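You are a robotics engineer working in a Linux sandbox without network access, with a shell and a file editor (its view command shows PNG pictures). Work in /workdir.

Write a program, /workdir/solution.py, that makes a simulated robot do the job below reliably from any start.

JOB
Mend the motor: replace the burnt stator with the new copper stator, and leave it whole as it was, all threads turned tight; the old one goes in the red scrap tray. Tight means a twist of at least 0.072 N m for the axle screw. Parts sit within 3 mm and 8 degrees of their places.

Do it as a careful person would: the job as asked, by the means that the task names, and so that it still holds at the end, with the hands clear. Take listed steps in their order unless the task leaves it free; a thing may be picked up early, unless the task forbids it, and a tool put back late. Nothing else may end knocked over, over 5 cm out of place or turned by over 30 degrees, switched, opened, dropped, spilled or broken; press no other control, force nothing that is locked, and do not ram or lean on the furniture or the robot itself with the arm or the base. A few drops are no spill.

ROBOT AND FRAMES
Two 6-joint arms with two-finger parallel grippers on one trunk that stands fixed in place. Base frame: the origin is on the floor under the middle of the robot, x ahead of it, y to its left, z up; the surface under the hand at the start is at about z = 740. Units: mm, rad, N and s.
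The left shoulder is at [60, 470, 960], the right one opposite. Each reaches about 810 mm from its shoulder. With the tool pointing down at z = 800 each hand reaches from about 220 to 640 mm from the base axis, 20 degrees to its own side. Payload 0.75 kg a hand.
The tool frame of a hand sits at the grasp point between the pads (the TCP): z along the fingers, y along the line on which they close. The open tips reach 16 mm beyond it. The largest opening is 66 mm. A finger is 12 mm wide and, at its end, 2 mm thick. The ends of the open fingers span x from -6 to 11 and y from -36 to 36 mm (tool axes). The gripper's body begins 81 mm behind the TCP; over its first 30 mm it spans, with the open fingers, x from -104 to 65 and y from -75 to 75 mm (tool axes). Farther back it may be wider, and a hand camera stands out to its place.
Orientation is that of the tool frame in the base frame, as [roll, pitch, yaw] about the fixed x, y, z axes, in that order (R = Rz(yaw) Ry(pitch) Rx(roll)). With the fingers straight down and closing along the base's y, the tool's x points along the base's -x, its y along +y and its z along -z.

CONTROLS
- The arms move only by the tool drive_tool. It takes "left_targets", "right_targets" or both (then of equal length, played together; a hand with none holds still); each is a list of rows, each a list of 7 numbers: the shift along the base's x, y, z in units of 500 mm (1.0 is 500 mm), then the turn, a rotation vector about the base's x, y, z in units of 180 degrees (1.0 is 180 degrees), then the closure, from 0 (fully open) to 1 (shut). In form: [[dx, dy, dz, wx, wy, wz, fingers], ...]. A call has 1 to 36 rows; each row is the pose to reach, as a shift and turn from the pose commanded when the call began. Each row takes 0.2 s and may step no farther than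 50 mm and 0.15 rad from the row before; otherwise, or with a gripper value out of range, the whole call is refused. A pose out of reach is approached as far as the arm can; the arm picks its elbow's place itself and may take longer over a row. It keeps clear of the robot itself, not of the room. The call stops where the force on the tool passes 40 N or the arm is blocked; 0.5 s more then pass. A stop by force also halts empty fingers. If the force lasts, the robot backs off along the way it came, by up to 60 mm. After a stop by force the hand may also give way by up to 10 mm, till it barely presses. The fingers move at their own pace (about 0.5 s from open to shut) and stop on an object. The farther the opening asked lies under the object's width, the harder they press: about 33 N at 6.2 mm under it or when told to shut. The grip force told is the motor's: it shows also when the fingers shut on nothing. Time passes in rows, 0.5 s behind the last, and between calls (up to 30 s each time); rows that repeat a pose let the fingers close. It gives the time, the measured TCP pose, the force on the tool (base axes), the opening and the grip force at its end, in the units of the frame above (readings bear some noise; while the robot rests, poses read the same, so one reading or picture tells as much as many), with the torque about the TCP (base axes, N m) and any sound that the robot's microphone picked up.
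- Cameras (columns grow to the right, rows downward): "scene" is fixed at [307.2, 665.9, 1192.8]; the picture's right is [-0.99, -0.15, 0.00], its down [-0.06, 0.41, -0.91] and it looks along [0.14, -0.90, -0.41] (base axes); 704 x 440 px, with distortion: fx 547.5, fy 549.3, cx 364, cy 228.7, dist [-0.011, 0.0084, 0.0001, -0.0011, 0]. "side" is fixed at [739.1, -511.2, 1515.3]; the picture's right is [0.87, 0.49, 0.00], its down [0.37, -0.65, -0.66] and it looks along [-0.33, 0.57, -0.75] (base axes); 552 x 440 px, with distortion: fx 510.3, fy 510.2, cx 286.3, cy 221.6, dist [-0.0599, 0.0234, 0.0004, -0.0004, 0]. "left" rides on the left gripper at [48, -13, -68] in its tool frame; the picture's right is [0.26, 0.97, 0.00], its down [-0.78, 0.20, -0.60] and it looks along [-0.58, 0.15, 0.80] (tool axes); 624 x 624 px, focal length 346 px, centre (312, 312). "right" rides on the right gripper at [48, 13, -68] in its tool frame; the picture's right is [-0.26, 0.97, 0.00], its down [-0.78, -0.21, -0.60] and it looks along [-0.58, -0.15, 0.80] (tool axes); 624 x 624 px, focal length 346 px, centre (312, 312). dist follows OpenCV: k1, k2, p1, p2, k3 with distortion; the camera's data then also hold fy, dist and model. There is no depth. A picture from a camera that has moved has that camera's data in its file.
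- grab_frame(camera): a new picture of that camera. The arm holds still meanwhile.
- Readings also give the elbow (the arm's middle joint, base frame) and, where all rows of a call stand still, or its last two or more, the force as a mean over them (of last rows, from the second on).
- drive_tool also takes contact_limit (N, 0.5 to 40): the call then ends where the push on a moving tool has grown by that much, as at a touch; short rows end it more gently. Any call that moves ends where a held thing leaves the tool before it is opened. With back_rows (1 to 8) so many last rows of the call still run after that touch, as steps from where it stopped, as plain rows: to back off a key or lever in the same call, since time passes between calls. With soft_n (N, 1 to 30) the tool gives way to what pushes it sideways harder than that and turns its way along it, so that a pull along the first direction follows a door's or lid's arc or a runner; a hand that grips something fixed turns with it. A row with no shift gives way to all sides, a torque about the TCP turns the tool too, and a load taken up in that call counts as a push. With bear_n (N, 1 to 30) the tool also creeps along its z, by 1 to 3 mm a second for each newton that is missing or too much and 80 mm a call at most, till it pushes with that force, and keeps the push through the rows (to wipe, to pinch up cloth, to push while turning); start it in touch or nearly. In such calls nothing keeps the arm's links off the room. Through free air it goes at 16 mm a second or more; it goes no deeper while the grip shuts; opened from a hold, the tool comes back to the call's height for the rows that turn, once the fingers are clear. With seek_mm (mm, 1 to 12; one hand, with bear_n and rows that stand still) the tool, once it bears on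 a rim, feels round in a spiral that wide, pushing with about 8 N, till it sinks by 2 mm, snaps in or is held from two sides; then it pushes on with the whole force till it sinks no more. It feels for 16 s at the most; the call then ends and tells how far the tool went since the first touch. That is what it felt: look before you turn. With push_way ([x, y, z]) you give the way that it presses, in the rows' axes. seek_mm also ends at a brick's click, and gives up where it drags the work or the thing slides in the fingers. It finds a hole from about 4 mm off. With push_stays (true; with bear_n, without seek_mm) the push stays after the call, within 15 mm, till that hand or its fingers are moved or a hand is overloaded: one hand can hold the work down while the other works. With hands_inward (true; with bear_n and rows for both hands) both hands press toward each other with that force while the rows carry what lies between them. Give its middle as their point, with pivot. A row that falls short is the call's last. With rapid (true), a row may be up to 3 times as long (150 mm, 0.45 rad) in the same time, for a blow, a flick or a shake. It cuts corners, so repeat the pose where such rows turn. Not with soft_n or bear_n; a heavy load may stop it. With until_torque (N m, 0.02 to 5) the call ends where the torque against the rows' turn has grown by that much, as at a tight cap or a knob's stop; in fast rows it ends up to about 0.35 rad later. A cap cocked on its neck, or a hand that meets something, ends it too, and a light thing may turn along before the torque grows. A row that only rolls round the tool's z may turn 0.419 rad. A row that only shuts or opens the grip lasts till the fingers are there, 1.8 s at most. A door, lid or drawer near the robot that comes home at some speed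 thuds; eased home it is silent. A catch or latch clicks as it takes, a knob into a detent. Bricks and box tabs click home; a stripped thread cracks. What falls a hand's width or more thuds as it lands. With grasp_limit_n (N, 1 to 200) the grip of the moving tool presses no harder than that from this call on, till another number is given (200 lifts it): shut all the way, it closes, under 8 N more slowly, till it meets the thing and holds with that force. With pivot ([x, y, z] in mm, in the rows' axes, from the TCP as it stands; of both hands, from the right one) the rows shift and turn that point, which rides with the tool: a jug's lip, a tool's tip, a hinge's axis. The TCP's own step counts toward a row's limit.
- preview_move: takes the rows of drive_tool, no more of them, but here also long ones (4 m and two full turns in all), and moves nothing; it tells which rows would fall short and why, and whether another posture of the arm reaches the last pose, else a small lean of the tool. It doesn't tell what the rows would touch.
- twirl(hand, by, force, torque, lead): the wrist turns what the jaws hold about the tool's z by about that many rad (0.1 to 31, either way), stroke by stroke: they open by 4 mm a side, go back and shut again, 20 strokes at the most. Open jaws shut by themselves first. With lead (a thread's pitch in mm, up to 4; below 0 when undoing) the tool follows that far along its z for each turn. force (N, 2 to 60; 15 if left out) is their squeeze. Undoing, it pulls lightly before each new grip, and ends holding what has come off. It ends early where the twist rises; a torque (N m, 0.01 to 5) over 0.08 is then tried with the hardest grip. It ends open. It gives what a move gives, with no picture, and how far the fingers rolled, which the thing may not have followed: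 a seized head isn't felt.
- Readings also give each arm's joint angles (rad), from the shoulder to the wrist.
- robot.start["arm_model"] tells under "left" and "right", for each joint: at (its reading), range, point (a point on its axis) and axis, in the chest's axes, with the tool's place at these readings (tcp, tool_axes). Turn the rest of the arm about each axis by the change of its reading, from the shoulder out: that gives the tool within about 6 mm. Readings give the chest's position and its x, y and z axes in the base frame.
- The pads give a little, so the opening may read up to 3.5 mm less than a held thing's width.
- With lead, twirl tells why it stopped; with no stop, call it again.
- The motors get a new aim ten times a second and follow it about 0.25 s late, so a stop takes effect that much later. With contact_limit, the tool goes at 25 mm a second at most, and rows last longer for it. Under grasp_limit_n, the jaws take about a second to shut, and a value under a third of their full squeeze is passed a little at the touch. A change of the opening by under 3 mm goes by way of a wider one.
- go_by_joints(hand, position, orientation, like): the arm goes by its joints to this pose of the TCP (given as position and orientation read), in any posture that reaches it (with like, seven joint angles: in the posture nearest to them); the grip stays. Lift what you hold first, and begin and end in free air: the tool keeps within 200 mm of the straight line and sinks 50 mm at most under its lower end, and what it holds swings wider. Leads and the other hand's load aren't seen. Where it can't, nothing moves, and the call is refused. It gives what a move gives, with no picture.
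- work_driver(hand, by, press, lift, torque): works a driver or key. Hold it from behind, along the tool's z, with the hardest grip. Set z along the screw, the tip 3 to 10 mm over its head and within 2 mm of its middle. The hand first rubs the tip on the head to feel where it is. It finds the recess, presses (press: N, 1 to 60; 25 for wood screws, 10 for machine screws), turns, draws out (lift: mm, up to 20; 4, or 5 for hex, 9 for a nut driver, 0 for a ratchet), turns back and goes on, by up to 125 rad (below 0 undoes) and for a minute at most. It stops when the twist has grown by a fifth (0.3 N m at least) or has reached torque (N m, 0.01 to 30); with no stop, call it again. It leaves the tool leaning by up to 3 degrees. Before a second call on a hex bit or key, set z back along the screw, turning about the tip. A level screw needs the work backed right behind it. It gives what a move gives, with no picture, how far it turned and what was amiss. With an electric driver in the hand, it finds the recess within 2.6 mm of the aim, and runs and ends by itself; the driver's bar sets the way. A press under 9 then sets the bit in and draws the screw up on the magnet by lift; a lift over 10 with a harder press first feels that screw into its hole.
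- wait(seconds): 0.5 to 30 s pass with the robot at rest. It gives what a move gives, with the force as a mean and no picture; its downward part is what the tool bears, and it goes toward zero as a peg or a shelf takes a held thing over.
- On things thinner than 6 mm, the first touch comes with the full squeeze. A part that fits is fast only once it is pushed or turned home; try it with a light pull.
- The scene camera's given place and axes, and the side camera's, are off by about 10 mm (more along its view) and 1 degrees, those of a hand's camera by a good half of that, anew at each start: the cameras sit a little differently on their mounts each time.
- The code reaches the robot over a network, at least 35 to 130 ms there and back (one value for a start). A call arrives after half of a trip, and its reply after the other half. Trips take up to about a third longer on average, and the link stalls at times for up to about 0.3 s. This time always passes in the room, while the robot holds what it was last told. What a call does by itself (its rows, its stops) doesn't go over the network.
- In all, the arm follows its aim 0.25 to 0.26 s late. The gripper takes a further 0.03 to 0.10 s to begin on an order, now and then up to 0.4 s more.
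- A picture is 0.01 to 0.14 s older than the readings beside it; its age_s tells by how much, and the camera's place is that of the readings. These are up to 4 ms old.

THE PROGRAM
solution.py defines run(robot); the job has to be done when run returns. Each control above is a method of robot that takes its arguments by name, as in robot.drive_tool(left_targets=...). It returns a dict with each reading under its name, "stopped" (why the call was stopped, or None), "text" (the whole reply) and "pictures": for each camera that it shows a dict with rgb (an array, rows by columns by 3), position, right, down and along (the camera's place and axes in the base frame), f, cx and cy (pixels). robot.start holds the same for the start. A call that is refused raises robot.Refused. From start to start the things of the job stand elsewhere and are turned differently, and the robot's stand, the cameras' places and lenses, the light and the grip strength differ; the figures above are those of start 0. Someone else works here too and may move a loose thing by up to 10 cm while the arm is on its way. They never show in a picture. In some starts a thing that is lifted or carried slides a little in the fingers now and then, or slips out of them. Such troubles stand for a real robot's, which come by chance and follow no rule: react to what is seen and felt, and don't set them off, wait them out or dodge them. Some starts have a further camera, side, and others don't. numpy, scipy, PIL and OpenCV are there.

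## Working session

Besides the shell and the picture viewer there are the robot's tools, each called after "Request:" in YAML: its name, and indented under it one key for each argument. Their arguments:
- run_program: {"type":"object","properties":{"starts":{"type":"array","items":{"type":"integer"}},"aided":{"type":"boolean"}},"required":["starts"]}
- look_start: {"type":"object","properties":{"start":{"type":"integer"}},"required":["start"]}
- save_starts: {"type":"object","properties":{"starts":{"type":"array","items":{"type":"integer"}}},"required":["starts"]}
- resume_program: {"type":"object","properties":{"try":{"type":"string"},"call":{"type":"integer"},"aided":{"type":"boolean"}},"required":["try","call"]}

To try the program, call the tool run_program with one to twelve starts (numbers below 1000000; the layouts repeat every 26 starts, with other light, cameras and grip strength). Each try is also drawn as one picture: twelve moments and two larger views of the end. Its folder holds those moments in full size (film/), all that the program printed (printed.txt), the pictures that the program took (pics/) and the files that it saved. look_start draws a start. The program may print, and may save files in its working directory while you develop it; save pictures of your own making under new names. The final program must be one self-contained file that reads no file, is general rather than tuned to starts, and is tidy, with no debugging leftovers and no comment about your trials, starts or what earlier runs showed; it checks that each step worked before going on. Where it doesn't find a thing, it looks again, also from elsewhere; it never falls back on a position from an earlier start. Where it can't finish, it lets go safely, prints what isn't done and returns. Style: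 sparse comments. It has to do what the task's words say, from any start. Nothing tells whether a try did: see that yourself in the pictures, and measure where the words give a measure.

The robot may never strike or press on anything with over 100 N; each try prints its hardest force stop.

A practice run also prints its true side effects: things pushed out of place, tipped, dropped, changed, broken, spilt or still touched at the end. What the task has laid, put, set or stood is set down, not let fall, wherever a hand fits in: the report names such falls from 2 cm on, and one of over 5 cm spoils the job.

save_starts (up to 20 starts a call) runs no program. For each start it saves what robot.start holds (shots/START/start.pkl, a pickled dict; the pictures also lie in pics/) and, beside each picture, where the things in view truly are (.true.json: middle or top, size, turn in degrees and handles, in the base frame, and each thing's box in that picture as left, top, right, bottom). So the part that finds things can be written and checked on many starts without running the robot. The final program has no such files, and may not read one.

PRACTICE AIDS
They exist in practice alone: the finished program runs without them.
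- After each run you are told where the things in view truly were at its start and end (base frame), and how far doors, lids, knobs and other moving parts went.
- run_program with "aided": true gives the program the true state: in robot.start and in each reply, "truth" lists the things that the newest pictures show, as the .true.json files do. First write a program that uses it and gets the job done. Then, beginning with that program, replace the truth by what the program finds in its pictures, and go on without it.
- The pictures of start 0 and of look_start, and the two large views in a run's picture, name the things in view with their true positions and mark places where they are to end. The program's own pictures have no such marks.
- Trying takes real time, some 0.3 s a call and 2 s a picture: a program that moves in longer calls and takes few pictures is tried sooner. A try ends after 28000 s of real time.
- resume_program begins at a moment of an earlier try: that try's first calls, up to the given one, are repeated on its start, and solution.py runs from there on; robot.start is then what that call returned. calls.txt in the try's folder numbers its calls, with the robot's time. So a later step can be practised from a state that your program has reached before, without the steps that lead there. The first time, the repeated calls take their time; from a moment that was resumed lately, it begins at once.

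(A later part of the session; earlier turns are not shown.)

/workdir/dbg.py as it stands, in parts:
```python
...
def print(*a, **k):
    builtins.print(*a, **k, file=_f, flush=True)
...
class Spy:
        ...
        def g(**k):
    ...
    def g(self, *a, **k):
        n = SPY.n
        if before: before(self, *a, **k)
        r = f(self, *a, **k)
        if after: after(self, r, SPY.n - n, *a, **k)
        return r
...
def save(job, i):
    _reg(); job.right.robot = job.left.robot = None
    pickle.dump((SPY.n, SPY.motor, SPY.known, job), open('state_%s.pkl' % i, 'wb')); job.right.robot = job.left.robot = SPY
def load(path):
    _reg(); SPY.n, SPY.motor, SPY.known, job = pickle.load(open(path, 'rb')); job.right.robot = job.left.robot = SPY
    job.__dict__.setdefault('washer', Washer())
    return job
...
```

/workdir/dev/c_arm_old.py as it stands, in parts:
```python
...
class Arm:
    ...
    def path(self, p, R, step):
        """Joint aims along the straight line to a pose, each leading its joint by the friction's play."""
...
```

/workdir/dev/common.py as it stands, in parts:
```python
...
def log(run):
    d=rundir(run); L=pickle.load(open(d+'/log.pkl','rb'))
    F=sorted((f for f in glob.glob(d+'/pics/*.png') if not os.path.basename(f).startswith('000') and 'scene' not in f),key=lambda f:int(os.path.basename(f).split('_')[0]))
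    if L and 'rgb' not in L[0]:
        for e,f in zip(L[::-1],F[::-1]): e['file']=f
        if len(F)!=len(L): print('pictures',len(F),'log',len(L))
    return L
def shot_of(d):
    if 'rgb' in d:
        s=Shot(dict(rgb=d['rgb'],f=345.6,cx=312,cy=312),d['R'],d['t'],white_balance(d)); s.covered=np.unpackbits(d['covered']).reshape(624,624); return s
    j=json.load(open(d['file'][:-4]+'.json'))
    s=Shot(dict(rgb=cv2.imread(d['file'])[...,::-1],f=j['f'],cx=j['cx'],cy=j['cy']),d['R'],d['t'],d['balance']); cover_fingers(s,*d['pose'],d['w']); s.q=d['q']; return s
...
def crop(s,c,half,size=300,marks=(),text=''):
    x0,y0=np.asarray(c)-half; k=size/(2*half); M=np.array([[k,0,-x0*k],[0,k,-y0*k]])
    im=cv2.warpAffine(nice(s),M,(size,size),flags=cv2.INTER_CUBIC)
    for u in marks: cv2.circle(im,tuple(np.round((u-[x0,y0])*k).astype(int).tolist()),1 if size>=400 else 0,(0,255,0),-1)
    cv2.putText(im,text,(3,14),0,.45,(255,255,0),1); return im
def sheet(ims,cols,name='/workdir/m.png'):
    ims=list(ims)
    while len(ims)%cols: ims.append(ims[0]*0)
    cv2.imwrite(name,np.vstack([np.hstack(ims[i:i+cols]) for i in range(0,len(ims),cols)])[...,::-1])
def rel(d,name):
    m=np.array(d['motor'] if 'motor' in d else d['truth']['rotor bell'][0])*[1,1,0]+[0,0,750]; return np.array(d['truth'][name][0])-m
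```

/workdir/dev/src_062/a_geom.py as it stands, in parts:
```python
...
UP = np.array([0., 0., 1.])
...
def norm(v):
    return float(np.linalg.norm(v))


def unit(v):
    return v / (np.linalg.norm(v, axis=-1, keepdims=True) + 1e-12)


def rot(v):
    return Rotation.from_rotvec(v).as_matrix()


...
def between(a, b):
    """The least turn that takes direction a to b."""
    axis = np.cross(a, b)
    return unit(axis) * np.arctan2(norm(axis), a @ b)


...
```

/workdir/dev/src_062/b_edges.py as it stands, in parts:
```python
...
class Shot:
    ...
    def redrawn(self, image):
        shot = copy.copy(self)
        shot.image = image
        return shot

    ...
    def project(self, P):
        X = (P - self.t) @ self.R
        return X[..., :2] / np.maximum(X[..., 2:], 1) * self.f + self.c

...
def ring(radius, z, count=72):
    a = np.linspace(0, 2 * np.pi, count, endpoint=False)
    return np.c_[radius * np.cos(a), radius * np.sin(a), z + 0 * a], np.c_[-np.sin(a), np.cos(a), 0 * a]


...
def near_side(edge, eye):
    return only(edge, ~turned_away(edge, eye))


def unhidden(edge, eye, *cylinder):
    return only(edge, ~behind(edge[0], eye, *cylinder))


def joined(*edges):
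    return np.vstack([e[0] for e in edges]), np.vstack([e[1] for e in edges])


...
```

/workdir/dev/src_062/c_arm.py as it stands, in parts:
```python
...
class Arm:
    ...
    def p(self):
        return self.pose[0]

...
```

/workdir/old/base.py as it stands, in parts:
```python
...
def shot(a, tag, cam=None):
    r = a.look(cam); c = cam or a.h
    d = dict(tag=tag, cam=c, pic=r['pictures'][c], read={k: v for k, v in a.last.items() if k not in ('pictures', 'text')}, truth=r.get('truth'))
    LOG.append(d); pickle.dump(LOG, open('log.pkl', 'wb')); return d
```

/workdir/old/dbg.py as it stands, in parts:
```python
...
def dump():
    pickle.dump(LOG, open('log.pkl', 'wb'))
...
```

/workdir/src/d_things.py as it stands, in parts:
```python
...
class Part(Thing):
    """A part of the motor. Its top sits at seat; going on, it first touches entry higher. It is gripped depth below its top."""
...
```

```bash
cd /workdir; awk '/#366 STANCE/{f=1} f' runs/063_start5/out.txt | grep -v shift | head -52 | cut -c1-170; echo; awk '/#151 STANCE/{f=1} f' runs/063_start2/out.txt | grep -v shift | head -90 | cut -c1-170
```

```text
    #366 STANCE 0.01 0.16 -150 TRUE [-7. -5. 70.] y90 t34 (0) TRUE [-4. -3. 64.] y-103 t16 (0)
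      #369 fit screw NONE [ 0.   0.  75.3] 
    #369 screw 99.00 TRUE [-7. -5. 70.] y90 t34 (0) TRUE [-4. -3. 64.] y-103 t16 (0)
the washer doesn't hold the screw; trying again
  HUNT washer [ 0.  0. 67.]
    #373 travel right 1 [-23. -19. 120.] yaw 39 lean 0 miss [ 0.  0. -3.]
      #375 fit washer NONE [199.57  44.86  67.  ] TRUE [-4. -3. 64.] y-103 t16 (0)
      #375 fit washer m0.98 s0.83 n40 [-5.57 -3.55 67.09] d [-1.06 -0.52  0.09] [  7.4 -21.8] y-1.5 TRUE [-4. -3. 64.] y-103 t16 (0)
      #375 fit washer m0.99 s0.88 n42 [-6.47 -3.95 68.31] d [ 3.33  2.46 -8.69] [  4.1 -30.1] y-1.3 TRUE [-4. -3. 64.] y-103 t16 (0)
    #376 travel right 1 [-38. -29. 133.] yaw 39 lean 0 miss [ 0.  1. -1.]
      #377 fit washer m0.96 s0.79 n38 [-7.03 -4.47 70.53] d [-0.56 -0.51  2.22] [  7.  -28.2] y-1.9 TRUE [-4. -3. 64.] y-103 t16 (0)
    #378 travel right 1 [-43.  12. 133.] yaw -24 lean 0 miss [-1. -0. -0.]
      #379 fit washer m0.63 s0.69 n33 [-7.22 -3.15 70.25] d [-0.75  0.81  1.93] [ 15.6 -22.3] y-3.2 TRUE [-4. -3. 64.] y-103 t16 (0)
    #382 travel right 2 [ 0.  0. 99.] yaw 39 lean 2 miss [1. 1. 5.]
    #389 travel right 3 [ 0.  0. 99.] yaw -155 lean 2 miss [-1. -0. -2.]
    #392 STANCE 0.03 0.17 -165 TRUE [-7. -5. 70.] y90 t34 (0) TRUE [-4. -3. 64.] y-103 t16 (0)
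    grasp right washer [1.69 0.   0.14]
    grasp left washer [inf  0.  0.]
    grasp right washer [1.69 0.   0.14]
    #396 travel right 3 [-26. -17. 119.] yaw 3 lean 34 miss [2. 1. 1.]
      #397 fit washer m0.62 s0.52 n25 [-7.42 -2.82 69.83] d [-0.19  0.33 -0.41] [ 15.5 -22.2] y-3.2 TRUE [-4. -3. 64.] y-103 t16 (0)
      land True 1 at [-18.23 -11.48  99.63] miss [1.   0.8  0.69] [ 0.2 -0.1 -0.1] sag [  0. -18. -14.  -0.   6.   2.]
      #399 fit washer m0.72 s0.56 n27 [-0.23 -1.86 65.05] d [ 7.18  0.96 -4.78] [ 15.3 -21.8] y-3.1 TRUE [-4. -3. 64.] y-103 t16 (0)
      land False 6 at [-4.76 -4.59 75.46] miss [2.11 2.1  5.27] [ 0.3 -0.5  0. ] sag [ -1. -11.  -6.   3.   1.  -0.]
      #406 fit washer m0.70 s0.69 n27 [ 4.04 -5.77 61.87] d [ 7.   -3.53 -5.13] [ 15.2 -21.3] y-3.1 TRUE [-6. -6. 64.] y-96 t15 (0)
the fingers don't get round the washer; trying again
    #413 travel right 3 [ 0.  0. 99.] yaw 39 lean 1 miss [-1. -1. -7.]
    #419 STANCE 0.03 0.16 -90 TRUE [-5. -7. 68.] y156 t22 (0) TRUE [-5. -6. 64.] y-96 t14 (0)
    grasp right washer [ inf 0.   0.14]
    grasp left washer [inf  0.  0.]
    grasp right washer [ inf 0.   0.14]
the right hand can't get at the washer; trying again
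    #425 travel right 2 [ 0.  0. 99.] yaw 39 lean 1 miss [ 0. -0. -3.]
    #431 STANCE -0.02 0.20 -105 TRUE [-4. -6. 68.] y162 t18 (0) TRUE [-5. -6. 64.] y-96 t14 (0)
    grasp right washer [ inf 0.   0.14]
    grasp left washer [inf  0.  0.]
    grasp right washer [ inf 0.   0.14]
the right hand can't get at the washer; trying again
    #437 travel right 2 [ 0.  0. 99.] yaw 39 lean 1 miss [-1. -1. -6.]
    #443 STANCE 0.03 0.23 -105 TRUE [-4. -6. 68.] y162 t18 (0) TRUE [-5. -6. 64.] y-96 t14 (0)
    grasp right washer [ inf 0.   0.14]
    grasp left washer [inf  0.  0.]
    grasp right washer [ inf 0.   0.14]
the right hand can't get at the washer; trying again
    #449 travel right 2 [ 0.  0. 99.] yaw 39 lean 1 miss [ 0. -1. -4.]
    #455 STANCE 0.02 0.23 -105 TRUE [-4. -6. 68.] y166 t17 (0) TRUE [-5. -6. 64.] y-96 t14 (0)
    grasp right washer [ inf 0.   0.14]
    grasp left washer [inf  0.  0.]
    grasp right washer [ inf 0.   0.14]
Traceback (most recent call last):
  File "solution.py", line 1793, in run
    job.attempt(*step)

    #151 STANCE -0.02 0.29 150 TRUE [-4.  2. 67.] y49 t32 (0) TRUE [-3.  1. 64.] y-90 t14 (0)
    grasp right washer [1.38 2.09 0.09]
    grasp left washer [1.73 5.76 0.2 ]
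    grasp right washer [1.38 2.09 0.09]
    #154 travel right 2 [-17.   7. 119.] yaw 121 lean 11 miss [-0.  0. -2.]
      #155 fit washer m0.73 s0.73 n35 [-3.54  2.04 67.24] d [-0.21 -0.55  0.24] [ -2.7 -13. ] y0.3 TRUE [-3.  1. 64.] y-90 t14 (0)
      land True 1 at [-11.9    5.35  98.79] miss [0.11 0.24 0.23] [-0.2 -0.1  0.1] sag [  1. -22.  -8.   0.   2.   0.]
      #157 fit washer m0.72 s0.79 n38 [-3.24  0.77 67.86] d [ 0.3  -1.27  0.62] [ -2.4 -12.7] y0.2 TRUE [-3.  1. 64.] y-90 t14 (0)
      land True 1 at [-6.15  2.89 76.08] miss [-0.84  0.35  1.18] [-0.2  0.1  0.2] sag [  1. -22.  -7.   0.   0.   0.]
      #159 fit washer m0.73 s0.71 n34 [-3.76  0.65 68.44] d [-0.52 -0.12  0.59] [ -2.5 -12.1] y0.2 TRUE [-3.  1. 64.] y-90 t14 (0)
    #160 gripped [-5.91  4.33 77.33] w 17.5
    lifted [-7.2   3.83 92.92] w 17.5 held [3.78 0.   8.97]
      #162 fit washer m0.46 s0.81 n21 [-3.34 -0.68 87.62] d [ 0.45 -1.56  3.32] [ -9.  -14.8] y0.7 TRUE [-2.  1. 80.] y-91 t16 (0)
      held [ 5.54 -0.13  5.72] [-1. 12.] w 17.5
    spot right 0.79 [-104.   -4.  -10.]
    #165 travel right 3 [-102.   -0.   46.] yaw 60 lean 12 miss [1. 1. 2.]
      #166 fit washer m0.69 s0.67 n22 [-99.91   1.47  25.56] d [  3.53   4.93 -15.1 ] [-4.5  2.8] y-60.1 TRUE [-102.    0.   33.] y-150 t1 (0)
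      held [ 2.77 -0.41 21.76] [-1.2 17.3] w 17.5
      land True 1 at [-105.36   -4.82   31.6 ] miss [-0.24  0.24  1.43] [ 0.  -0.2  0.2] sag [ -1. -20.  -8.   2.   2.   1.]
    #171 release at [-101.25   -0.84  -13.37] F [-4.9, -5.7, 10.6]
      #175 fit washer m0.60 s0.46 n22 [-105.31   -6.03   -3.47] d [-4.07 -5.26 -2.47] [0. 0.] y-60.1 TRUE [-104.   -3.   -6.] y-151 t0 (0)
    grasp right washer [0.38 2.09 0.09]
    grasp left washer [0.6 0.  0.1]
    grasp right washer [0.38 2.09 0.09]
    #177 travel right 1 [-105.   -5.   53.] yaw 60 lean 5 miss [-1. -1.  0.]
      #178 fit washer m0.70 s0.46 n22 [-106.23   -6.72   -0.3 ] d [0.01 0.47 0.7 ] [ 0.2 -0.2] y-60.1 TRUE [-104.   -3.   -6.] y-151 t0 (0)
      land True 1 at [-105.21   -4.96   32.44] miss [ 0.49 -0.18  0.15] [ 0.1 -0.2  0. ] sag [ -1. -19.  -9.   3.   3.   0.]
      #180 fit washer m0.63 s0.50 n24 [-106.26   -6.72   -1.35] d [-0.02 -0.   -1.05] [ 0.  -0.1] y-60.1 TRUE [-104.   -3.   -6.] y-151 t0 (0)
      land True 1 at [-105.37   -5.12    7.74] miss [-0.34 -0.22  0.42] [-0.2  0.2 -0.1] sag [ -1. -19.  -8.   3.   1.  -0.]
      #182 fit washer NONE [-106.39   -6.89   -1.  ] TRUE [-104.   -3.   -6.] y-151 t0 (0)
the washer is not where it was; trying again
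  HUNT washer [-106.39   -6.89   -1.  ]
    #186 travel right 1 [-124.  -31.  120.] yaw 54 lean 0 miss [-0. -0.  1.]
      #188 fit washer m0.80 s0.79 n38 [-106.83   -7.01    4.26] d [-0.66 -0.14  0.26] [  3.8 -29.8] y-63.0 TRUE [-104.   -3.   -6.] y-151 t0 (0)
    #189 travel right 1 [-130.  -40.   69.] yaw 54 lean 0 miss [0. 0. 1.]
      #190 fit washer m0.62 s0.79 n38 [-103.74   -4.34   -2.43] d [ 3.09  2.68 -6.7 ] [3.4 0. ] y-60.2 TRUE [-104.   -3.   -6.] y-151 t0 (0)
    #191 travel right 1 [-146.   -1.   69.] yaw -9 lean 0 miss [-1. -0.  2.]
      #192 fit washer m0.54 s0.69 n33 [-101.73   -4.6    -3.97] d [ 5.1   2.42 -8.23] [1.5 3.7] y-60.3 TRUE [-104.   -3.   -6.] y-151 t0 (0)
    grasp right washer [0.38 2.09 0.09]
    grasp left washer [0.57 0.   0.1 ]
    grasp right washer [0.38 2.09 0.09]
    #194 travel right 1 [-103.   -3.   53.] yaw 60 lean 5 miss [-1.  1.  0.]
      #195 fit washer m0.61 s0.81 n39 [-104.67   -4.98    0.9 ] d [-0.27  0.08  1.9 ] [ 0.1 -0.1] y-60.2 TRUE [-104.   -3.   -6.] y-151 t0 (0)
      land True 1 at [-103.64   -3.22   33.64] miss [0.37 0.01 1.25] [ 0.1 -0.2  0. ] sag [ -0. -20.  -8.   2.   2.  -1.]
      #197 fit washer m0.60 s0.81 n39 [-104.69   -5.52    0.94] d [-0.02 -0.54  0.04] [0.2 0. ] y-60.2 TRUE [-104.   -3.   -6.] y-151 t0 (0)
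      land True 1 at [-103.66   -3.76    9.68] miss [-0.31 -0.32  0.85] [ 0.1  0.3 -0. ] sag [  1. -19.  -8.  -1.   1.   1.]
      #199 fit washer m0.68 s0.81 n39 [-104.61   -5.05    0.35] d [ 0.08  0.47 -0.6 ] [ 1.  -0.2] y-60.2 TRUE [-104.   -3.   -6.] y-151 t0 (0)
    #200 gripped [-103.52   -3.33   10.12] w 17.4
    lifted [-102.87   -3.9    28.63] w 17.4 held [2.96 0.   9.53]
      #202 fit washer m0.46 s0.86 n24 [-102.6    -3.83   16.68] d [ 1.29  1.85 -2.19] [ 3.2 -2.7] y-60.0 TRUE [-103.   -3.   13.] y-151 t0 (0)
      held [ 0.93 -0.19 11.92] [0.7 1.3] w 17.4
    #205 travel right 3 [  0.   1. 100.] yaw 60 lean 2 miss [1. 0. 0.]
      #206 fit washer NONE [ 0.73  0.2  88.24] TRUE [ 0.  1. 85.] y-151 t4 (0)
      held [ 0.93 -0.19 11.92] [0.7 1.3] w 17.4
the washer doesn't lie true in the fingers; trying again
      #208 fit washer m0.46 s0.75 n21 [ -0.66  -1.6  130.09] d [-0.45 -0.52  1.31] [-3.9  1.4] y-59.9 TRUE [  0.  -2. 126.] y-152 t5 (0)
      held [ 1.58 -0.05 10.6 ] [1.2 4.9] w 17.4
    #210 travel right 2 [ 0.  0. 99.] yaw 60 lean 5 miss [-0. -1.  1.]
      #211 fit washer NONE [-0.14 -0.67 88.57] TRUE [ 0.  0. 83.] y-151 t1 (0)
      held [ 1.58 -0.05 10.6 ] [1.2 4.9] w 17.4
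the washer doesn't lie true in the fingers; trying again
      #213 fit washer NONE [ -1.65  -1.6  129.88] TRUE [ -1.  -1. 125.] y-151 t2 (0)
      held [ 1.58 -0.05 10.6 ] [1.2 4.9] w 17.4
    spot right 0.51 [-104.   -4.  -10.]
    #214 travel right 1 [-104.   -4.   50.] yaw 60 lean 5 miss [-1.  1. -1.]
      #215 fit washer m0.45 s0.86 n24 [-104.87   -2.95   37.76] d [ 0.11  0.3  -0.64] [ 1.5 -1.1] y-60.2 TRUE [-104.   -3.   34.] y-151 t1 (0)
      #215 fit washer m0.45 s0.82 n23 [-105.31   -3.53   38.7 ] d [-0.44 -0.57  0.94] [-0.  -0.1] y-60.2 TRUE [-104.   -3.   34.] y-151 t1 (0)
      held [ 1.96  0.1  10.27] [1.3 4.6] w 17.4
      land True 1 at [-103.2    -3.26   19.45] miss [ 1.33 -0.98  1.84] [-0.1 -0.3  0. ] sag [  1. -19.  -8.   4.   0.  -1.]
    #217 release at [-102.18   -2.88   -0.13] F [-5.9, -9.2, 11.1]
      #221 fit washer m0.59 s0.81 n39 [-102.21   -3.98    0.7 ] d [-0.56 -2.12  1.7 ] [ 0.3 -0.1] y-60.3 TRUE [-101.   -3.   -6.] y-161 t0 (0)
    grasp right washer [0.38 2.09 0.09]
    grasp left washer [0.57 0.   0.1 ]
    grasp right washer [0.38 2.09 0.09]
    #223 travel right 1 [-101.   -2.   54.] yaw 60 lean 5 miss [-1.  1. -1.]
      #224 fit washer m0.62 s0.83 n40 [-102.44   -4.35    1.01] d [-0.24 -0.37  0.31] [ 0.1 -0.1] y-60.3 TRUE [-101.   -3.   -6.] y-161 t0 (0)
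      land True 1 at [-101.41   -2.59   33.75] miss [-0.38  0.46  0.08] [0.2 0.3 0.2] sag [  1. -20.  -7.   1.  -0.   2.]
      #226 fit washer m0.57 s0.81 n39 [-102.44   -4.23    0.98] d [ 0.    0.12 -0.03] [0.1 0. ] y-60.3 TRUE [-101.   -3.   -6.] y-161 t0 (0)
      land True 1 at [-101.41   -2.47    9.72] miss [ 0.23  0.3  -0.26] [ 0.1 -0.1  0.2] sag [  1. -20.  -8.   1.   1.   3.]
      #228 fit washer m0.62 s0.85 n41 [-101.94   -3.95    0.21] d [ 0.5   0.29 -0.77] [ 0.6 -0.4] y-60.3 TRUE [-101.   -3.   -6.] y-161 t0 (0)
    #229 gripped [-100.89   -1.23    9.57] w 17.0
    lifted [-100.9    -1.46   29.43] w 17.0 held [3.83 0.   9.  ]
      #231 fit washer m0.77 s1.00 n25 [-103.89   -5.38   21.23] d [-1.56 -1.41  1.15] [ 23.  -13.7] y-57.5 TRUE [-100.   -2.   15.] y-163 t0 (0)
      held [5.71 0.64 7.65] [  0.2 -20.9] w 17.0
    spot right 0.40 [-128.   -4.  -10.]
    #232 travel right 1 [-123.    3.   44.] yaw 60 lean 21 miss [-1. -0. -1.]
      #233 fit washer m0.64 s0.88 n23 [-129.17   -4.44   37.23] d [-0.03 -0.17 -0.49] [11.7 -7. ] y-59.7 TRUE [-127.   -4.   30.] y-166 t27 (0)
      held [5.68 0.58 8.16] [  0.2 -34.8] w 17.0
      land True 1 at [-123.91    1.88   16.37] miss [ 0.07  1.11 -0.53] [ 0.3 -0.2 -0.1] sag [  1. -19.  -8.   1.   3.   2.]
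    #235 release at [-128.55   -3.78    3.76] F [-8.8, -11.6, 14.3]
```

```bash
cd /workdir; cat > dev/n4.py <<'EOF'
exec(open('/workdir/dev/common.py').read())
ims=[]
for run,ns in (('063_start5',(375,377,379,397,399,406)),('063_start2',(162,166,182,202,206,211,213,231,233,188))):
    for d in log(run):
        if d['n'] in ns:
            s=shot_of(d); c=rel(d,'brass cup washer')@d['site'][0]+4.5*UP
            k=16*345/norm(s.t-c)
            ims.append(crop(s,s.project(c),k,375,d.get('marks',()) if 0 else [u for f in d['fits'] if f[0]=='washer' for u in s.project(ring(8.83,-.5,48)[0]@f[1].T+f[2])],'%s #%d'%(run[4:],d['n'])))
sheet(ims,4)
EOF
python3 dev/n4.py
```

```text
(no output)
```

View /workdir/m.png

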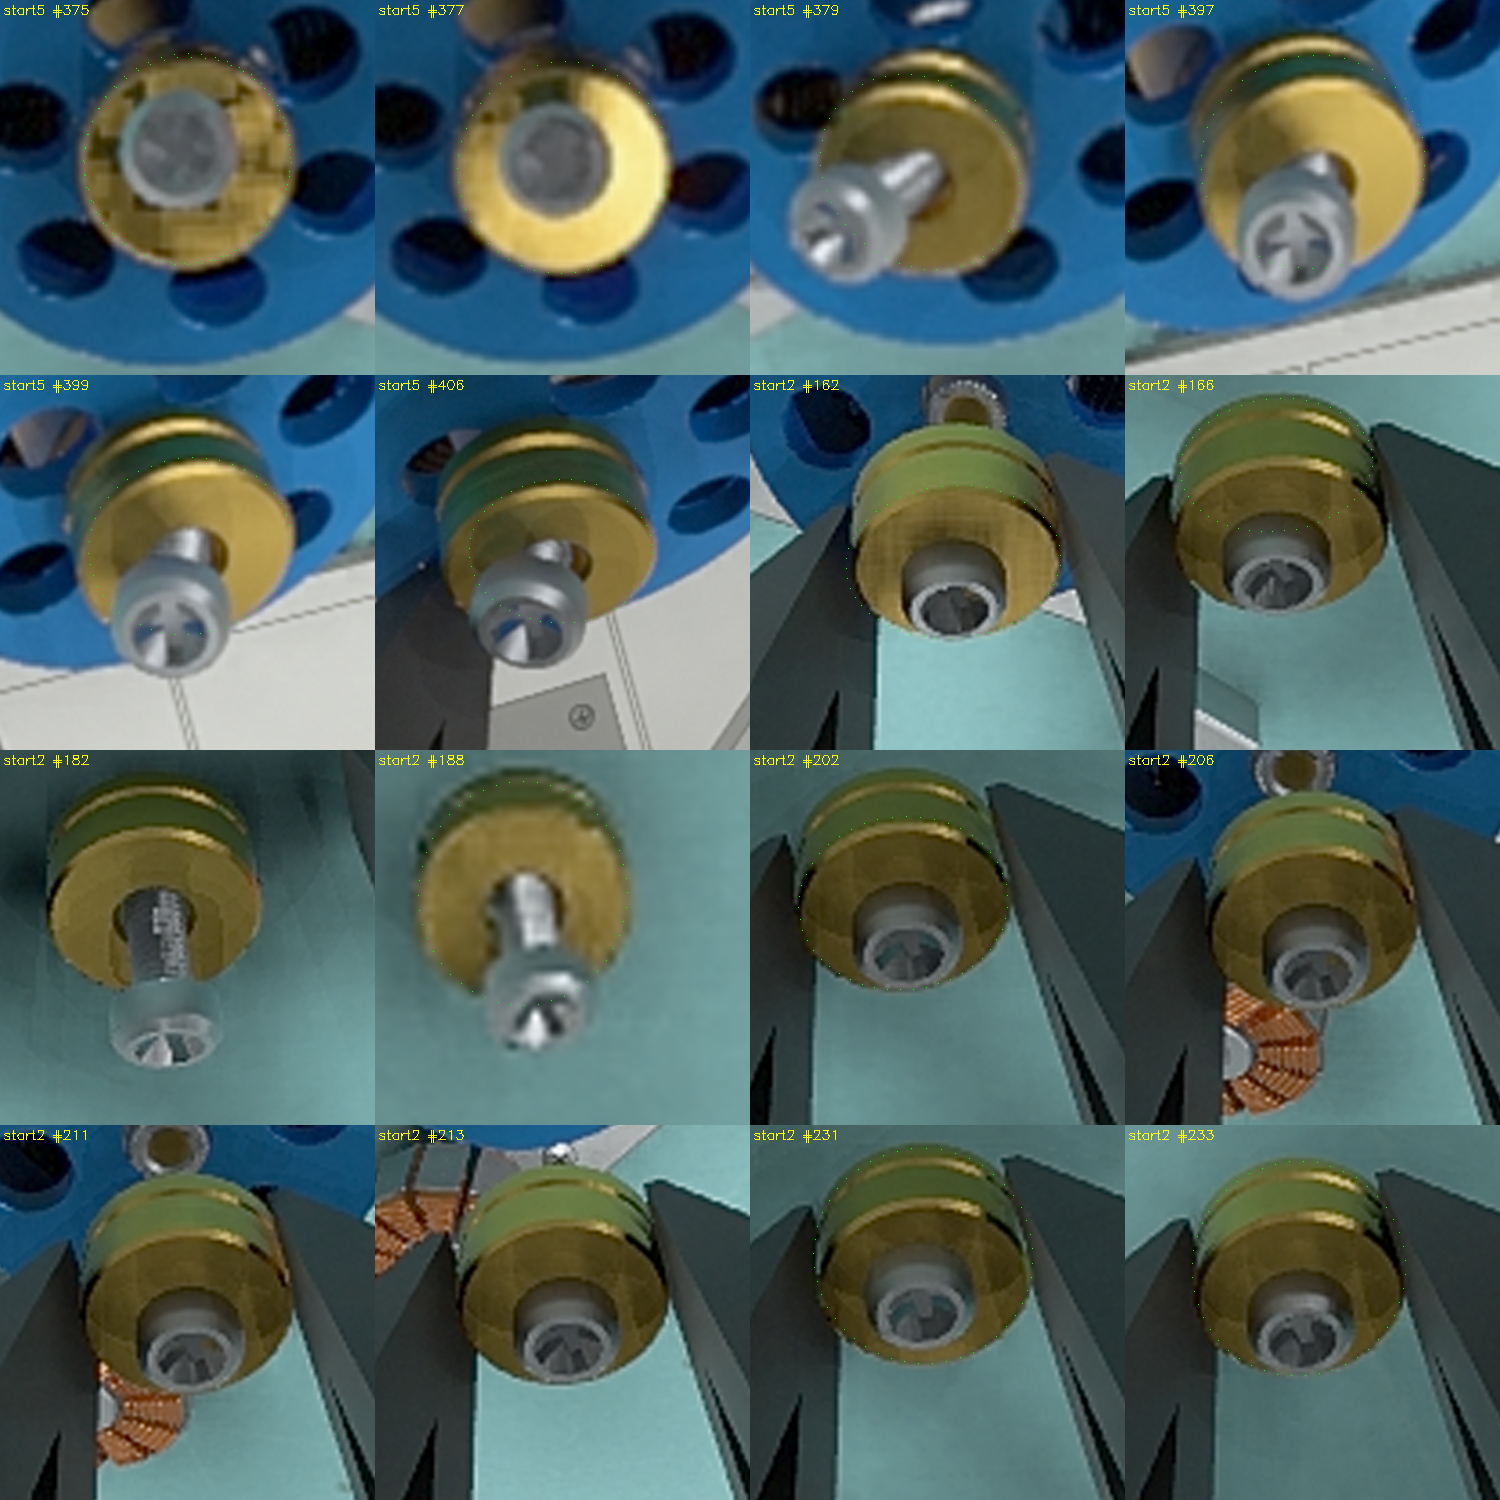

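```bash
cd /workdir; sed -n 200,240p src/b_edges.py; cat > dev/n5.py <<'EOF'
exec(open('/workdir/dev/common.py').read())
cases=[]
for f in sorted(glob.glob('/workdir/runs/04[679]*/log.pkl')+glob.glob('/workdir/runs/051*/log.pkl')+glob.glob('/workdir/runs/06[3-9]*/log.pkl')):
    run=f.split('/')[-2]
    if not os.path.isdir(f[:-7]+'pics'): continue
    out=open(f[:-7]+'out.txt').read()
    for d in log(run):
        if 'file' not in d or 'brass cup washer' not in d['truth']: continue
        if not any(l.startswith('      #%d fit washer'%d['n']) and l.endswith('(0)') for l in out.split('\n')): continue
        c=rel(d,'brass cup washer')@d['site'][0]; tl=np.radians(d['truth']['brass cup washer'][2])
        if tl>.3 or (tl>.07 and (d['load'] or norm(c[:2])>15)): continue
        R=rot(tl*np.cross(UP,unit(c*[1,1,0]))) if tl>.07 else np.eye(3)
        t=c+4.5*R[:,2]
        if norm(t-d['t'])>200: continue
        cases.append((run,d,R,t))
pickle.dump(cases,open('/workdir/dev/n5.pkl','wb')); print(len(cases),sum(bool(c[1]['load']) for c in cases))
EOF
python3 dev/n5.py
```

```text
    return (np.cross(T, UP) * (eye - P)).sum(1) < 0


def behind(P, eye, radius, low, high, axis=(0, 0)):
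    """Points that an upright cylinder hides from an eye above them."""
    start = np.maximum(low, P[:, 2])
    slant = (eye - P)[:, :2] / np.maximum(eye[2] - P[:, 2:], 1)
    a = P[:, :2] - axis + slant * (start - P[:, 2])[:, None]
    d = slant * (high - start)[:, None]
    s = np.clip(-(a * d).sum(1) / ((d * d).sum(1) + 1e-9), 0, 1)
    return (start < high) & (np.linalg.norm(a + s[:, None] * d, axis=1) < radius)


def only(edge, keep):
    return edge[0][keep], edge[1][keep]


def far_side(edge, eye):
    return only(edge, turned_away(edge, eye))


def near_side(edge, eye):
    return only(edge, ~turned_away(edge, eye))


def unhidden(edge, eye, *cylinder):
    return only(edge, ~behind(edge[0], eye, *cylinder))


def joined(*edges):
    return np.vstack([e[0] for e in edges]), np.vstack([e[1] for e in edges])


# The three straight edges of a fingertip, in tool axes from its pad's plane.
FINGER = np.array([[[10.5, 7.36, 4.], [8.1, 2.01, 16.15]],
                   [[8.1, 0., 16.15], [-1.6, -.13, 15.84]],
                   [[-1.6, -.13, 15.84], [-5.9, 1.08, 4.05]]])
TIP = 16.


def finger_outline(width):
pictures 27 log 26
pictures 60 log 59
491 101
```

```bash
cd /workdir; cat > dev/n6.py <<'EOF'
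exec(open('/workdir/dev/common.py').read())
from multiprocessing import Pool
cases=pickle.load(open('/workdir/dev/n5.pkl','rb'))
class Old(Washer): fit=Part.fit
class New(Washer):
    fit=Part.fit
    def prepare(self, shot, t):
        red, green, blue = cv2.split(shot.image)
        gold = np.minimum((red - blue) / 2, 2 * (red - GK * green)) / (red + green + blue + 30)
        return shot.redrawn(np.dstack([400 * np.clip(gold, -LO, HI)] * 2)), np.clip(gold / .07, 0, 1)
    def in_view(self, edge, eye): return unhidden(edge, eye, HR, 0, HH)
    def outline(self, eye):
        o=self.in_view(ring(RT, ZT, 48), eye)
        return joined(o, near_side(ring(8.83, ZS, 32), eye)) if ZS else o
    def areas(self, eye):
        return self.in_view(ring(7.2, 0, 36), eye)[0], self.in_view(ring(10.5, 0, 36), eye)[0]
GK,LO,HI,HR,HH,RT,ZT,ZS=.9,.03,.15,5,6,8.83,-.5,0
exec(sys.argv[1] if len(sys.argv)>1 else '')
W=Old() if 'Old' in sys.argv[1] else New()
def one(i):
    run,d,R,t=cases[i]; s=shot_of(d); g=np.random.RandomState(i)
    if d['load']:
        ax=d['pose'][1]; f=W.fit(s,R,t+ax@(g.randn(3)*[1.5,.2,1.5]),(7,.4,9),(.02,.46,.2),ax)
    elif i%2: f=W.fit(s,np.eye(3),t+g.randn(3)*[3,3,2],(14,14,9),W.doubt)
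    else: f=W.fit(s,R,t+g.randn(3)*[2,2,1.5],(8,8,4),(.015,.015,.55))
    k=2 if d['load'] else i%2
    if not f: return [k,np.nan,np.nan,np.nan,np.nan,np.nan,i]
    e=f.t-t; ray=unit(t-s.t)
    return [k,e@ray,norm(e-ray*(e@ray)),np.degrees(norm(between(R[:,2],f.R[:,2]))),f.match,f.share,i]
if __name__=='__main__':
    with Pool(8) as p: E=np.array(p.map(one,range(len(cases))))
    for k,n in enumerate(('sight','doubt','held')):
        e=E[E[:,0]==k]; ok=e[np.isfinite(e[:,1])]
        print(sys.argv[1][:50].ljust(40),n,'%d/%d'%(len(ok),len(e)),'depth med %.1f'%np.median(ok[:,1]),'|dev|',np.percentile(abs(ok[:,1]-np.median(ok[:,1])),[50,90]),'side',np.percentile(ok[:,2],[50,90]),'tilt',np.percentile(ok[:,3],[50,90]),'m',np.percentile(ok[:,4],[5,50]),'s',np.percentile(ok[:,5],[5,50]))
    np.save('/workdir/dev/n6.npy',E)
EOF
export OMP_NUM_THREADS=1; time python3 dev/n6.py "Old"; python3 dev/n6.py "GK=.9";  python3 dev/n6.py "GK=.8"; python3 dev/n6.py "HH=10"; python3 dev/n6.py "ZS=-6.5"
```

```text
Old                                      sight 182/199 depth med -0.5 |dev| [0.82 2.65] side [0.58 1.67] tilt [0.3  0.53] m [0.55 0.68] s [0.52 0.71]
Old                                      doubt 184/191 depth med -0.6 |dev| [1.74 5.13] side [0.83 2.73] tilt [ 8.02 25.11] m [0.58 0.72] s [0.58 0.73]
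Old                                      held 94/101 depth med 0.2 |dev| [1.35 4.57] side [0.66 2.83] tilt [ 3.45 15.69] m [0.5  0.69] s [0.65 0.89]
GK=.9                                    sight 194/199 depth med -0.8 |dev| [0.7  2.48] side [0.63 2.22] tilt [0.33 0.61] m [0.68 0.91] s [0.62 0.81]
GK=.9                                    doubt 186/191 depth med -0.8 |dev| [1.38 3.52] side [0.8  2.53] tilt [ 5.9  25.17] m [0.67 0.89] s [0.69 0.83]
GK=.9                                    held 99/101 depth med -0.0 |dev| [1.1  4.94] side [0.6  2.31] tilt [2.96 9.2 ] m [0.7  0.95] s [0.76 0.93]
GK=.8                                    sight 195/199 depth med -1.1 |dev| [1.01 2.55] side [0.62 2.24] tilt [0.34 0.69] m [0.65 0.88] s [0.6  0.81]
GK=.8                                    doubt 187/191 depth med -1.0 |dev| [1.51 3.95] side [0.8 2.9] tilt [ 7.01 24.23] m [0.66 0.88] s [0.65 0.82]
GK=.8                                    held 98/101 depth med -0.3 |dev| [1.32 4.53] side [0.62 2.36] tilt [ 2.57 10.39] m [0.73 0.88] s [0.77 0.94]
HH=10                                    sight 197/199 depth med -0.8 |dev| [0.75 2.31] side [0.63 2.23] tilt [0.29 0.59] m [0.68 0.91] s [0.62 0.85]
HH=10                                    doubt 187/191 depth med -0.8 |dev| [1.14 4.33] side [0.79 2.65] tilt [ 5.95 25.14] m [0.66 0.91] s [0.65 0.86]
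HH=10                                    held 98/101 depth med -0.4 |dev| [1.68 5.76] side [0.63 2.37] tilt [ 3.27 10.15] m [0.77 0.95] s [0.76 0.93]
ZS=-6.5                                  sight 191/199 depth med -1.1 |dev| [0.57 1.94] side [0.62 2.18] tilt [0.24 0.47] m [0.68 0.91] s [0.62 0.78]
ZS=-6.5                                  doubt 185/191 depth med -1.0 |dev| [1.01 2.71] side [0.78 2.28] tilt [ 5.29 18.17] m [0.67 0.89] s [0.64 0.76]
ZS=-6.5                                  held 100/101 depth med 0.6 |dev| [1.82 4.84] side [0.61 2.05] tilt [3.89 8.31] m [0.69 0.95] s [0.68 0.85]
real	0m25.006s
user	0m47.922s
sys	0m0.877s
```

```bash
cd /workdir; export OMP_NUM_THREADS=1; cat > dev/n7.py <<'EOF'
import sys; sys.argv=['x',sys.argv[1]]
src=open('/workdir/dev/n6.py').read().split("if __name__")[0].replace("    k=2 if d['load']","    global LAST; LAST=f,s\n    k=2 if d['load']"); exec(src)
E=np.load('/workdir/dev/n6.npy'); bad=[int(e[6]) for e in E if not np.isfinite(e[1]) or abs(e[1]+.8)>4 or e[2]>2.5 or e[3]>14]
print(len(bad)); ims=[]
for i in bad[::max(1,len(bad)//30)][:30]:
    r=one(i); f,s=LAST; run,d,R,t=cases[i]; k=17*345/norm(s.t-t)
    m=s.project(W.outline((s.t-f.t)@f.R)[0]@f.R.T+f.t) if f else ()
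    im=crop(s,s.project(t),k,250,(),'%s#%d %d %.0f %.1f %.0f'%(run[:3]+run[9:],d['n'],*r[:4]))
    for u in m: cv2.circle(im,tuple(np.round((u-s.project(t)+k)*125/k).astype(int).tolist()),1,(255,0,255),-1)
    ims.append(im)
sheet(ims,6)
EOF
python3 dev/n7.py "ZS=-6.5"
```

```text
124
```

View /workdir/m.png

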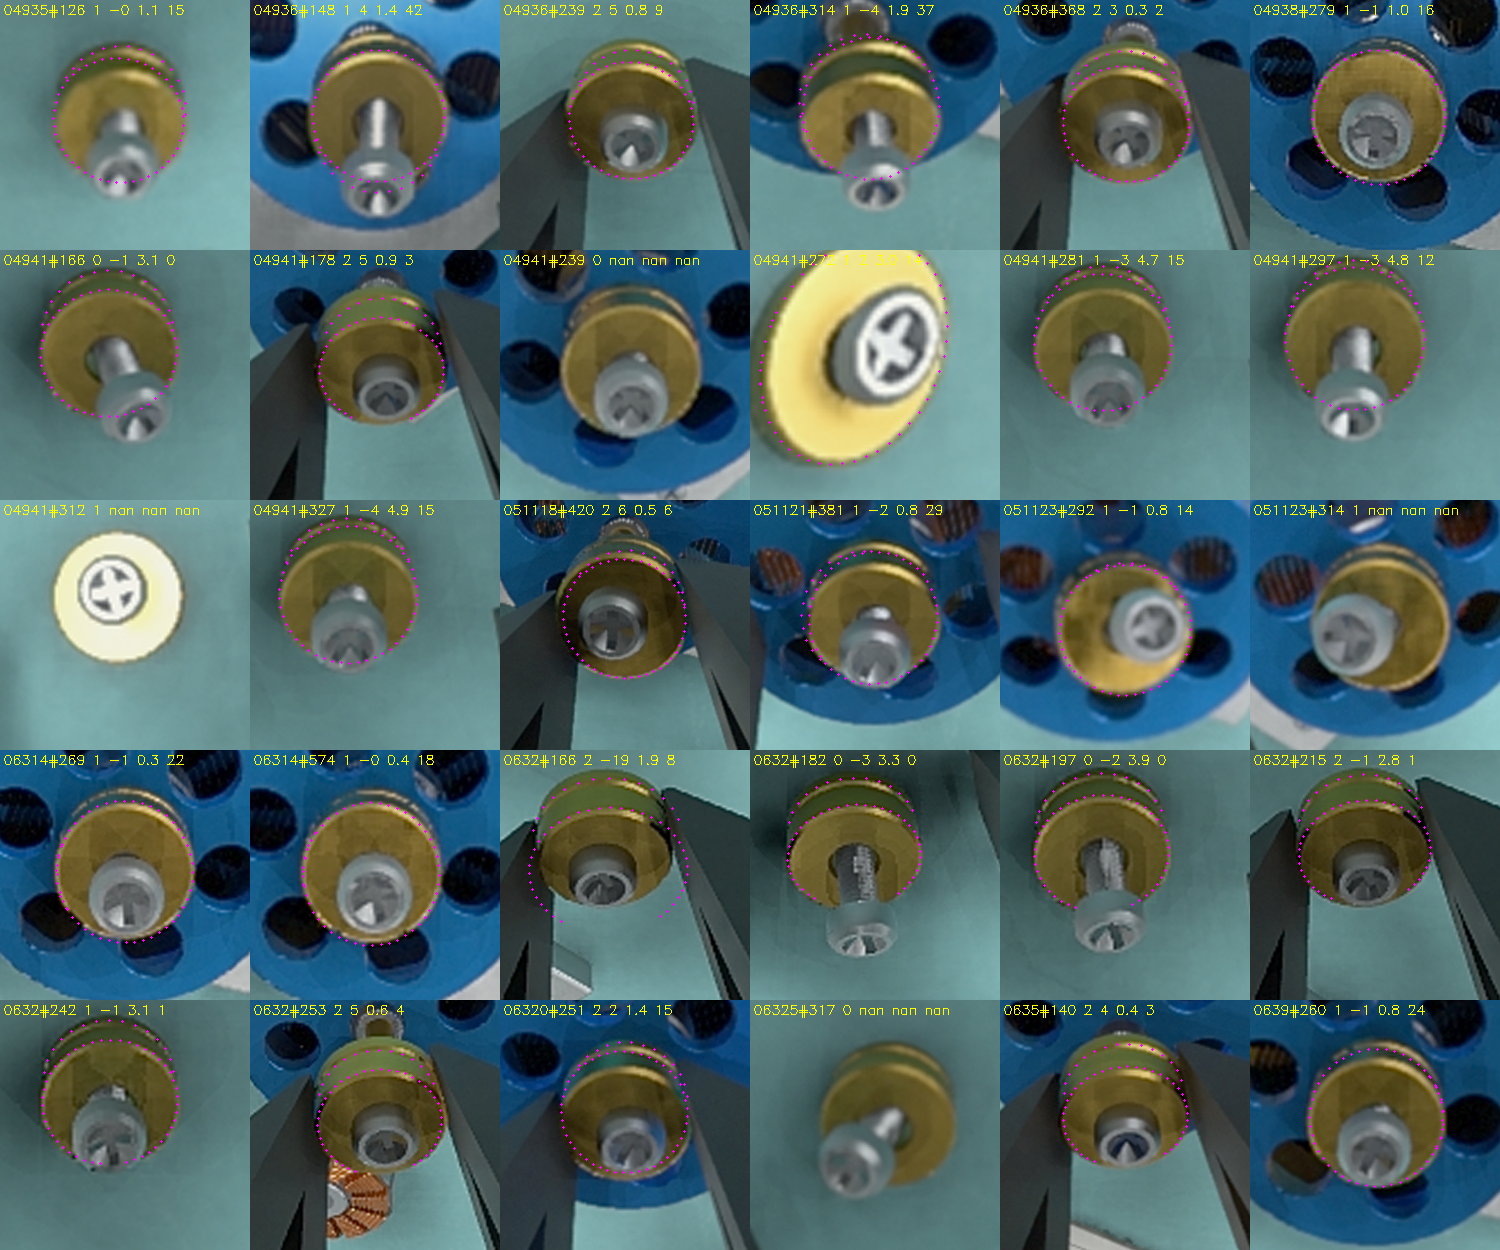

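```bash
cd /workdir; export OMP_NUM_THREADS=1; for v in "ZS=-5.5;HH=8" "ZS=-6;HH=8" "ZS=-7;HH=8" "ZS=-6;HH=8;RT=8.95" "ZS=-6;HH=8;RT=8.95;LO=.08;HI=.1" "ZS=0;HH=8;RT=8.95;LO=.08;HI=.1"; do python3 dev/n6.py "$v"; done
```

```text
ZS=-5.5;HH=8                             sight 196/199 depth med -1.1 |dev| [1.03 2.32] side [0.61 2.25] tilt [0.29 0.57] m [0.68 0.92] s [0.58 0.72]
ZS=-5.5;HH=8                             doubt 186/191 depth med -0.7 |dev| [1.67 5.26] side [0.77 2.52] tilt [ 7.2  17.47] m [0.69 0.92] s [0.63 0.76]
ZS=-5.5;HH=8                             held 101/101 depth med 0.7 |dev| [1.55 6.68] side [0.68 2.3 ] tilt [ 3.58 15.67] m [0.67 0.95] s [0.69 0.83]
ZS=-6;HH=8                               sight 194/199 depth med -1.3 |dev| [0.68 2.09] side [0.63 2.17] tilt [0.27 0.51] m [0.67 0.91] s [0.62 0.75]
ZS=-6;HH=8                               doubt 186/191 depth med -1.2 |dev| [1.68 3.41] side [0.78 2.49] tilt [ 7.37 16.44] m [0.69 0.91] s [0.64 0.76]
ZS=-6;HH=8                               held 101/101 depth med 0.9 |dev| [2.24 4.75] side [0.66 2.2 ] tilt [ 3.5  13.42] m [0.64 0.95] s [0.69 0.86]
ZS=-7;HH=8                               sight 192/199 depth med -0.6 |dev| [0.62 1.8 ] side [0.6  2.16] tilt [0.29 0.59] m [0.69 0.92] s [0.63 0.78]
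ZS=-7;HH=8                               doubt 184/191 depth med -0.5 |dev| [0.93 2.79] side [0.79 2.32] tilt [ 4.73 17.92] m [0.67 0.91] s [0.64 0.77]
ZS=-7;HH=8                               held 101/101 depth med 1.0 |dev| [1.51 7.09] side [0.63 1.99] tilt [ 2.84 12.13] m [0.66 0.95] s [0.66 0.86]
ZS=-6;HH=8;RT=8.95                       sight 194/199 depth med -0.0 |dev| [0.94 2.35] side [0.63 2.29] tilt [0.3  0.58] m [0.67 0.93] s [0.59 0.72]
ZS=-6;HH=8;RT=8.95                       doubt 186/191 depth med 0.1 |dev| [1.83 4.14] side [0.77 2.47] tilt [ 6.84 18.53] m [0.67 0.92] s [0.62 0.75]
ZS=-6;HH=8;RT=8.95                       held 101/101 depth med 1.4 |dev| [2.39 6.03] side [0.72 2.21] tilt [ 3.69 15.15] m [0.7  0.95] s [0.69 0.83]
ZS=-6;HH=8;RT=8.95;LO=.08;HI=.1          sight 194/199 depth med -2.3 |dev| [0.83 2.1 ] side [0.58 2.1 ] tilt [0.31 0.59] m [0.69 0.92] s [0.62 0.77]
ZS=-6;HH=8;RT=8.95;LO=.08;HI=.1          doubt 186/191 depth med -2.6 |dev| [1.25 3.46] side [0.73 2.46] tilt [ 6.24 16.63] m [0.7  0.92] s [0.64 0.77]
ZS=-6;HH=8;RT=8.95;LO=.08;HI=.1          held 101/101 depth med 0.6 |dev| [2.36 4.64] side [0.71 2.17] tilt [ 3.96 14.28] m [0.73 0.96] s [0.7  0.87]
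ZS=0;HH=8;RT=8.95;LO=.08;HI=.1           sight 196/199 depth med -2.0 |dev| [0.84 2.45] side [0.61 2.06] tilt [0.35 0.67] m [0.7  0.92] s [0.6  0.84]
ZS=0;HH=8;RT=8.95;LO=.08;HI=.1           doubt 188/191 depth med -2.0 |dev| [1.12 3.19] side [0.76 2.63] tilt [ 4.31 18.08] m [0.71 0.92] s [0.67 0.85]
ZS=0;HH=8;RT=8.95;LO=.08;HI=.1           held 97/101 depth med -0.5 |dev| [1.65 5.06] side [0.69 2.25] tilt [ 3.27 12.23] m [0.81 0.96] s [0.76 0.94]
```

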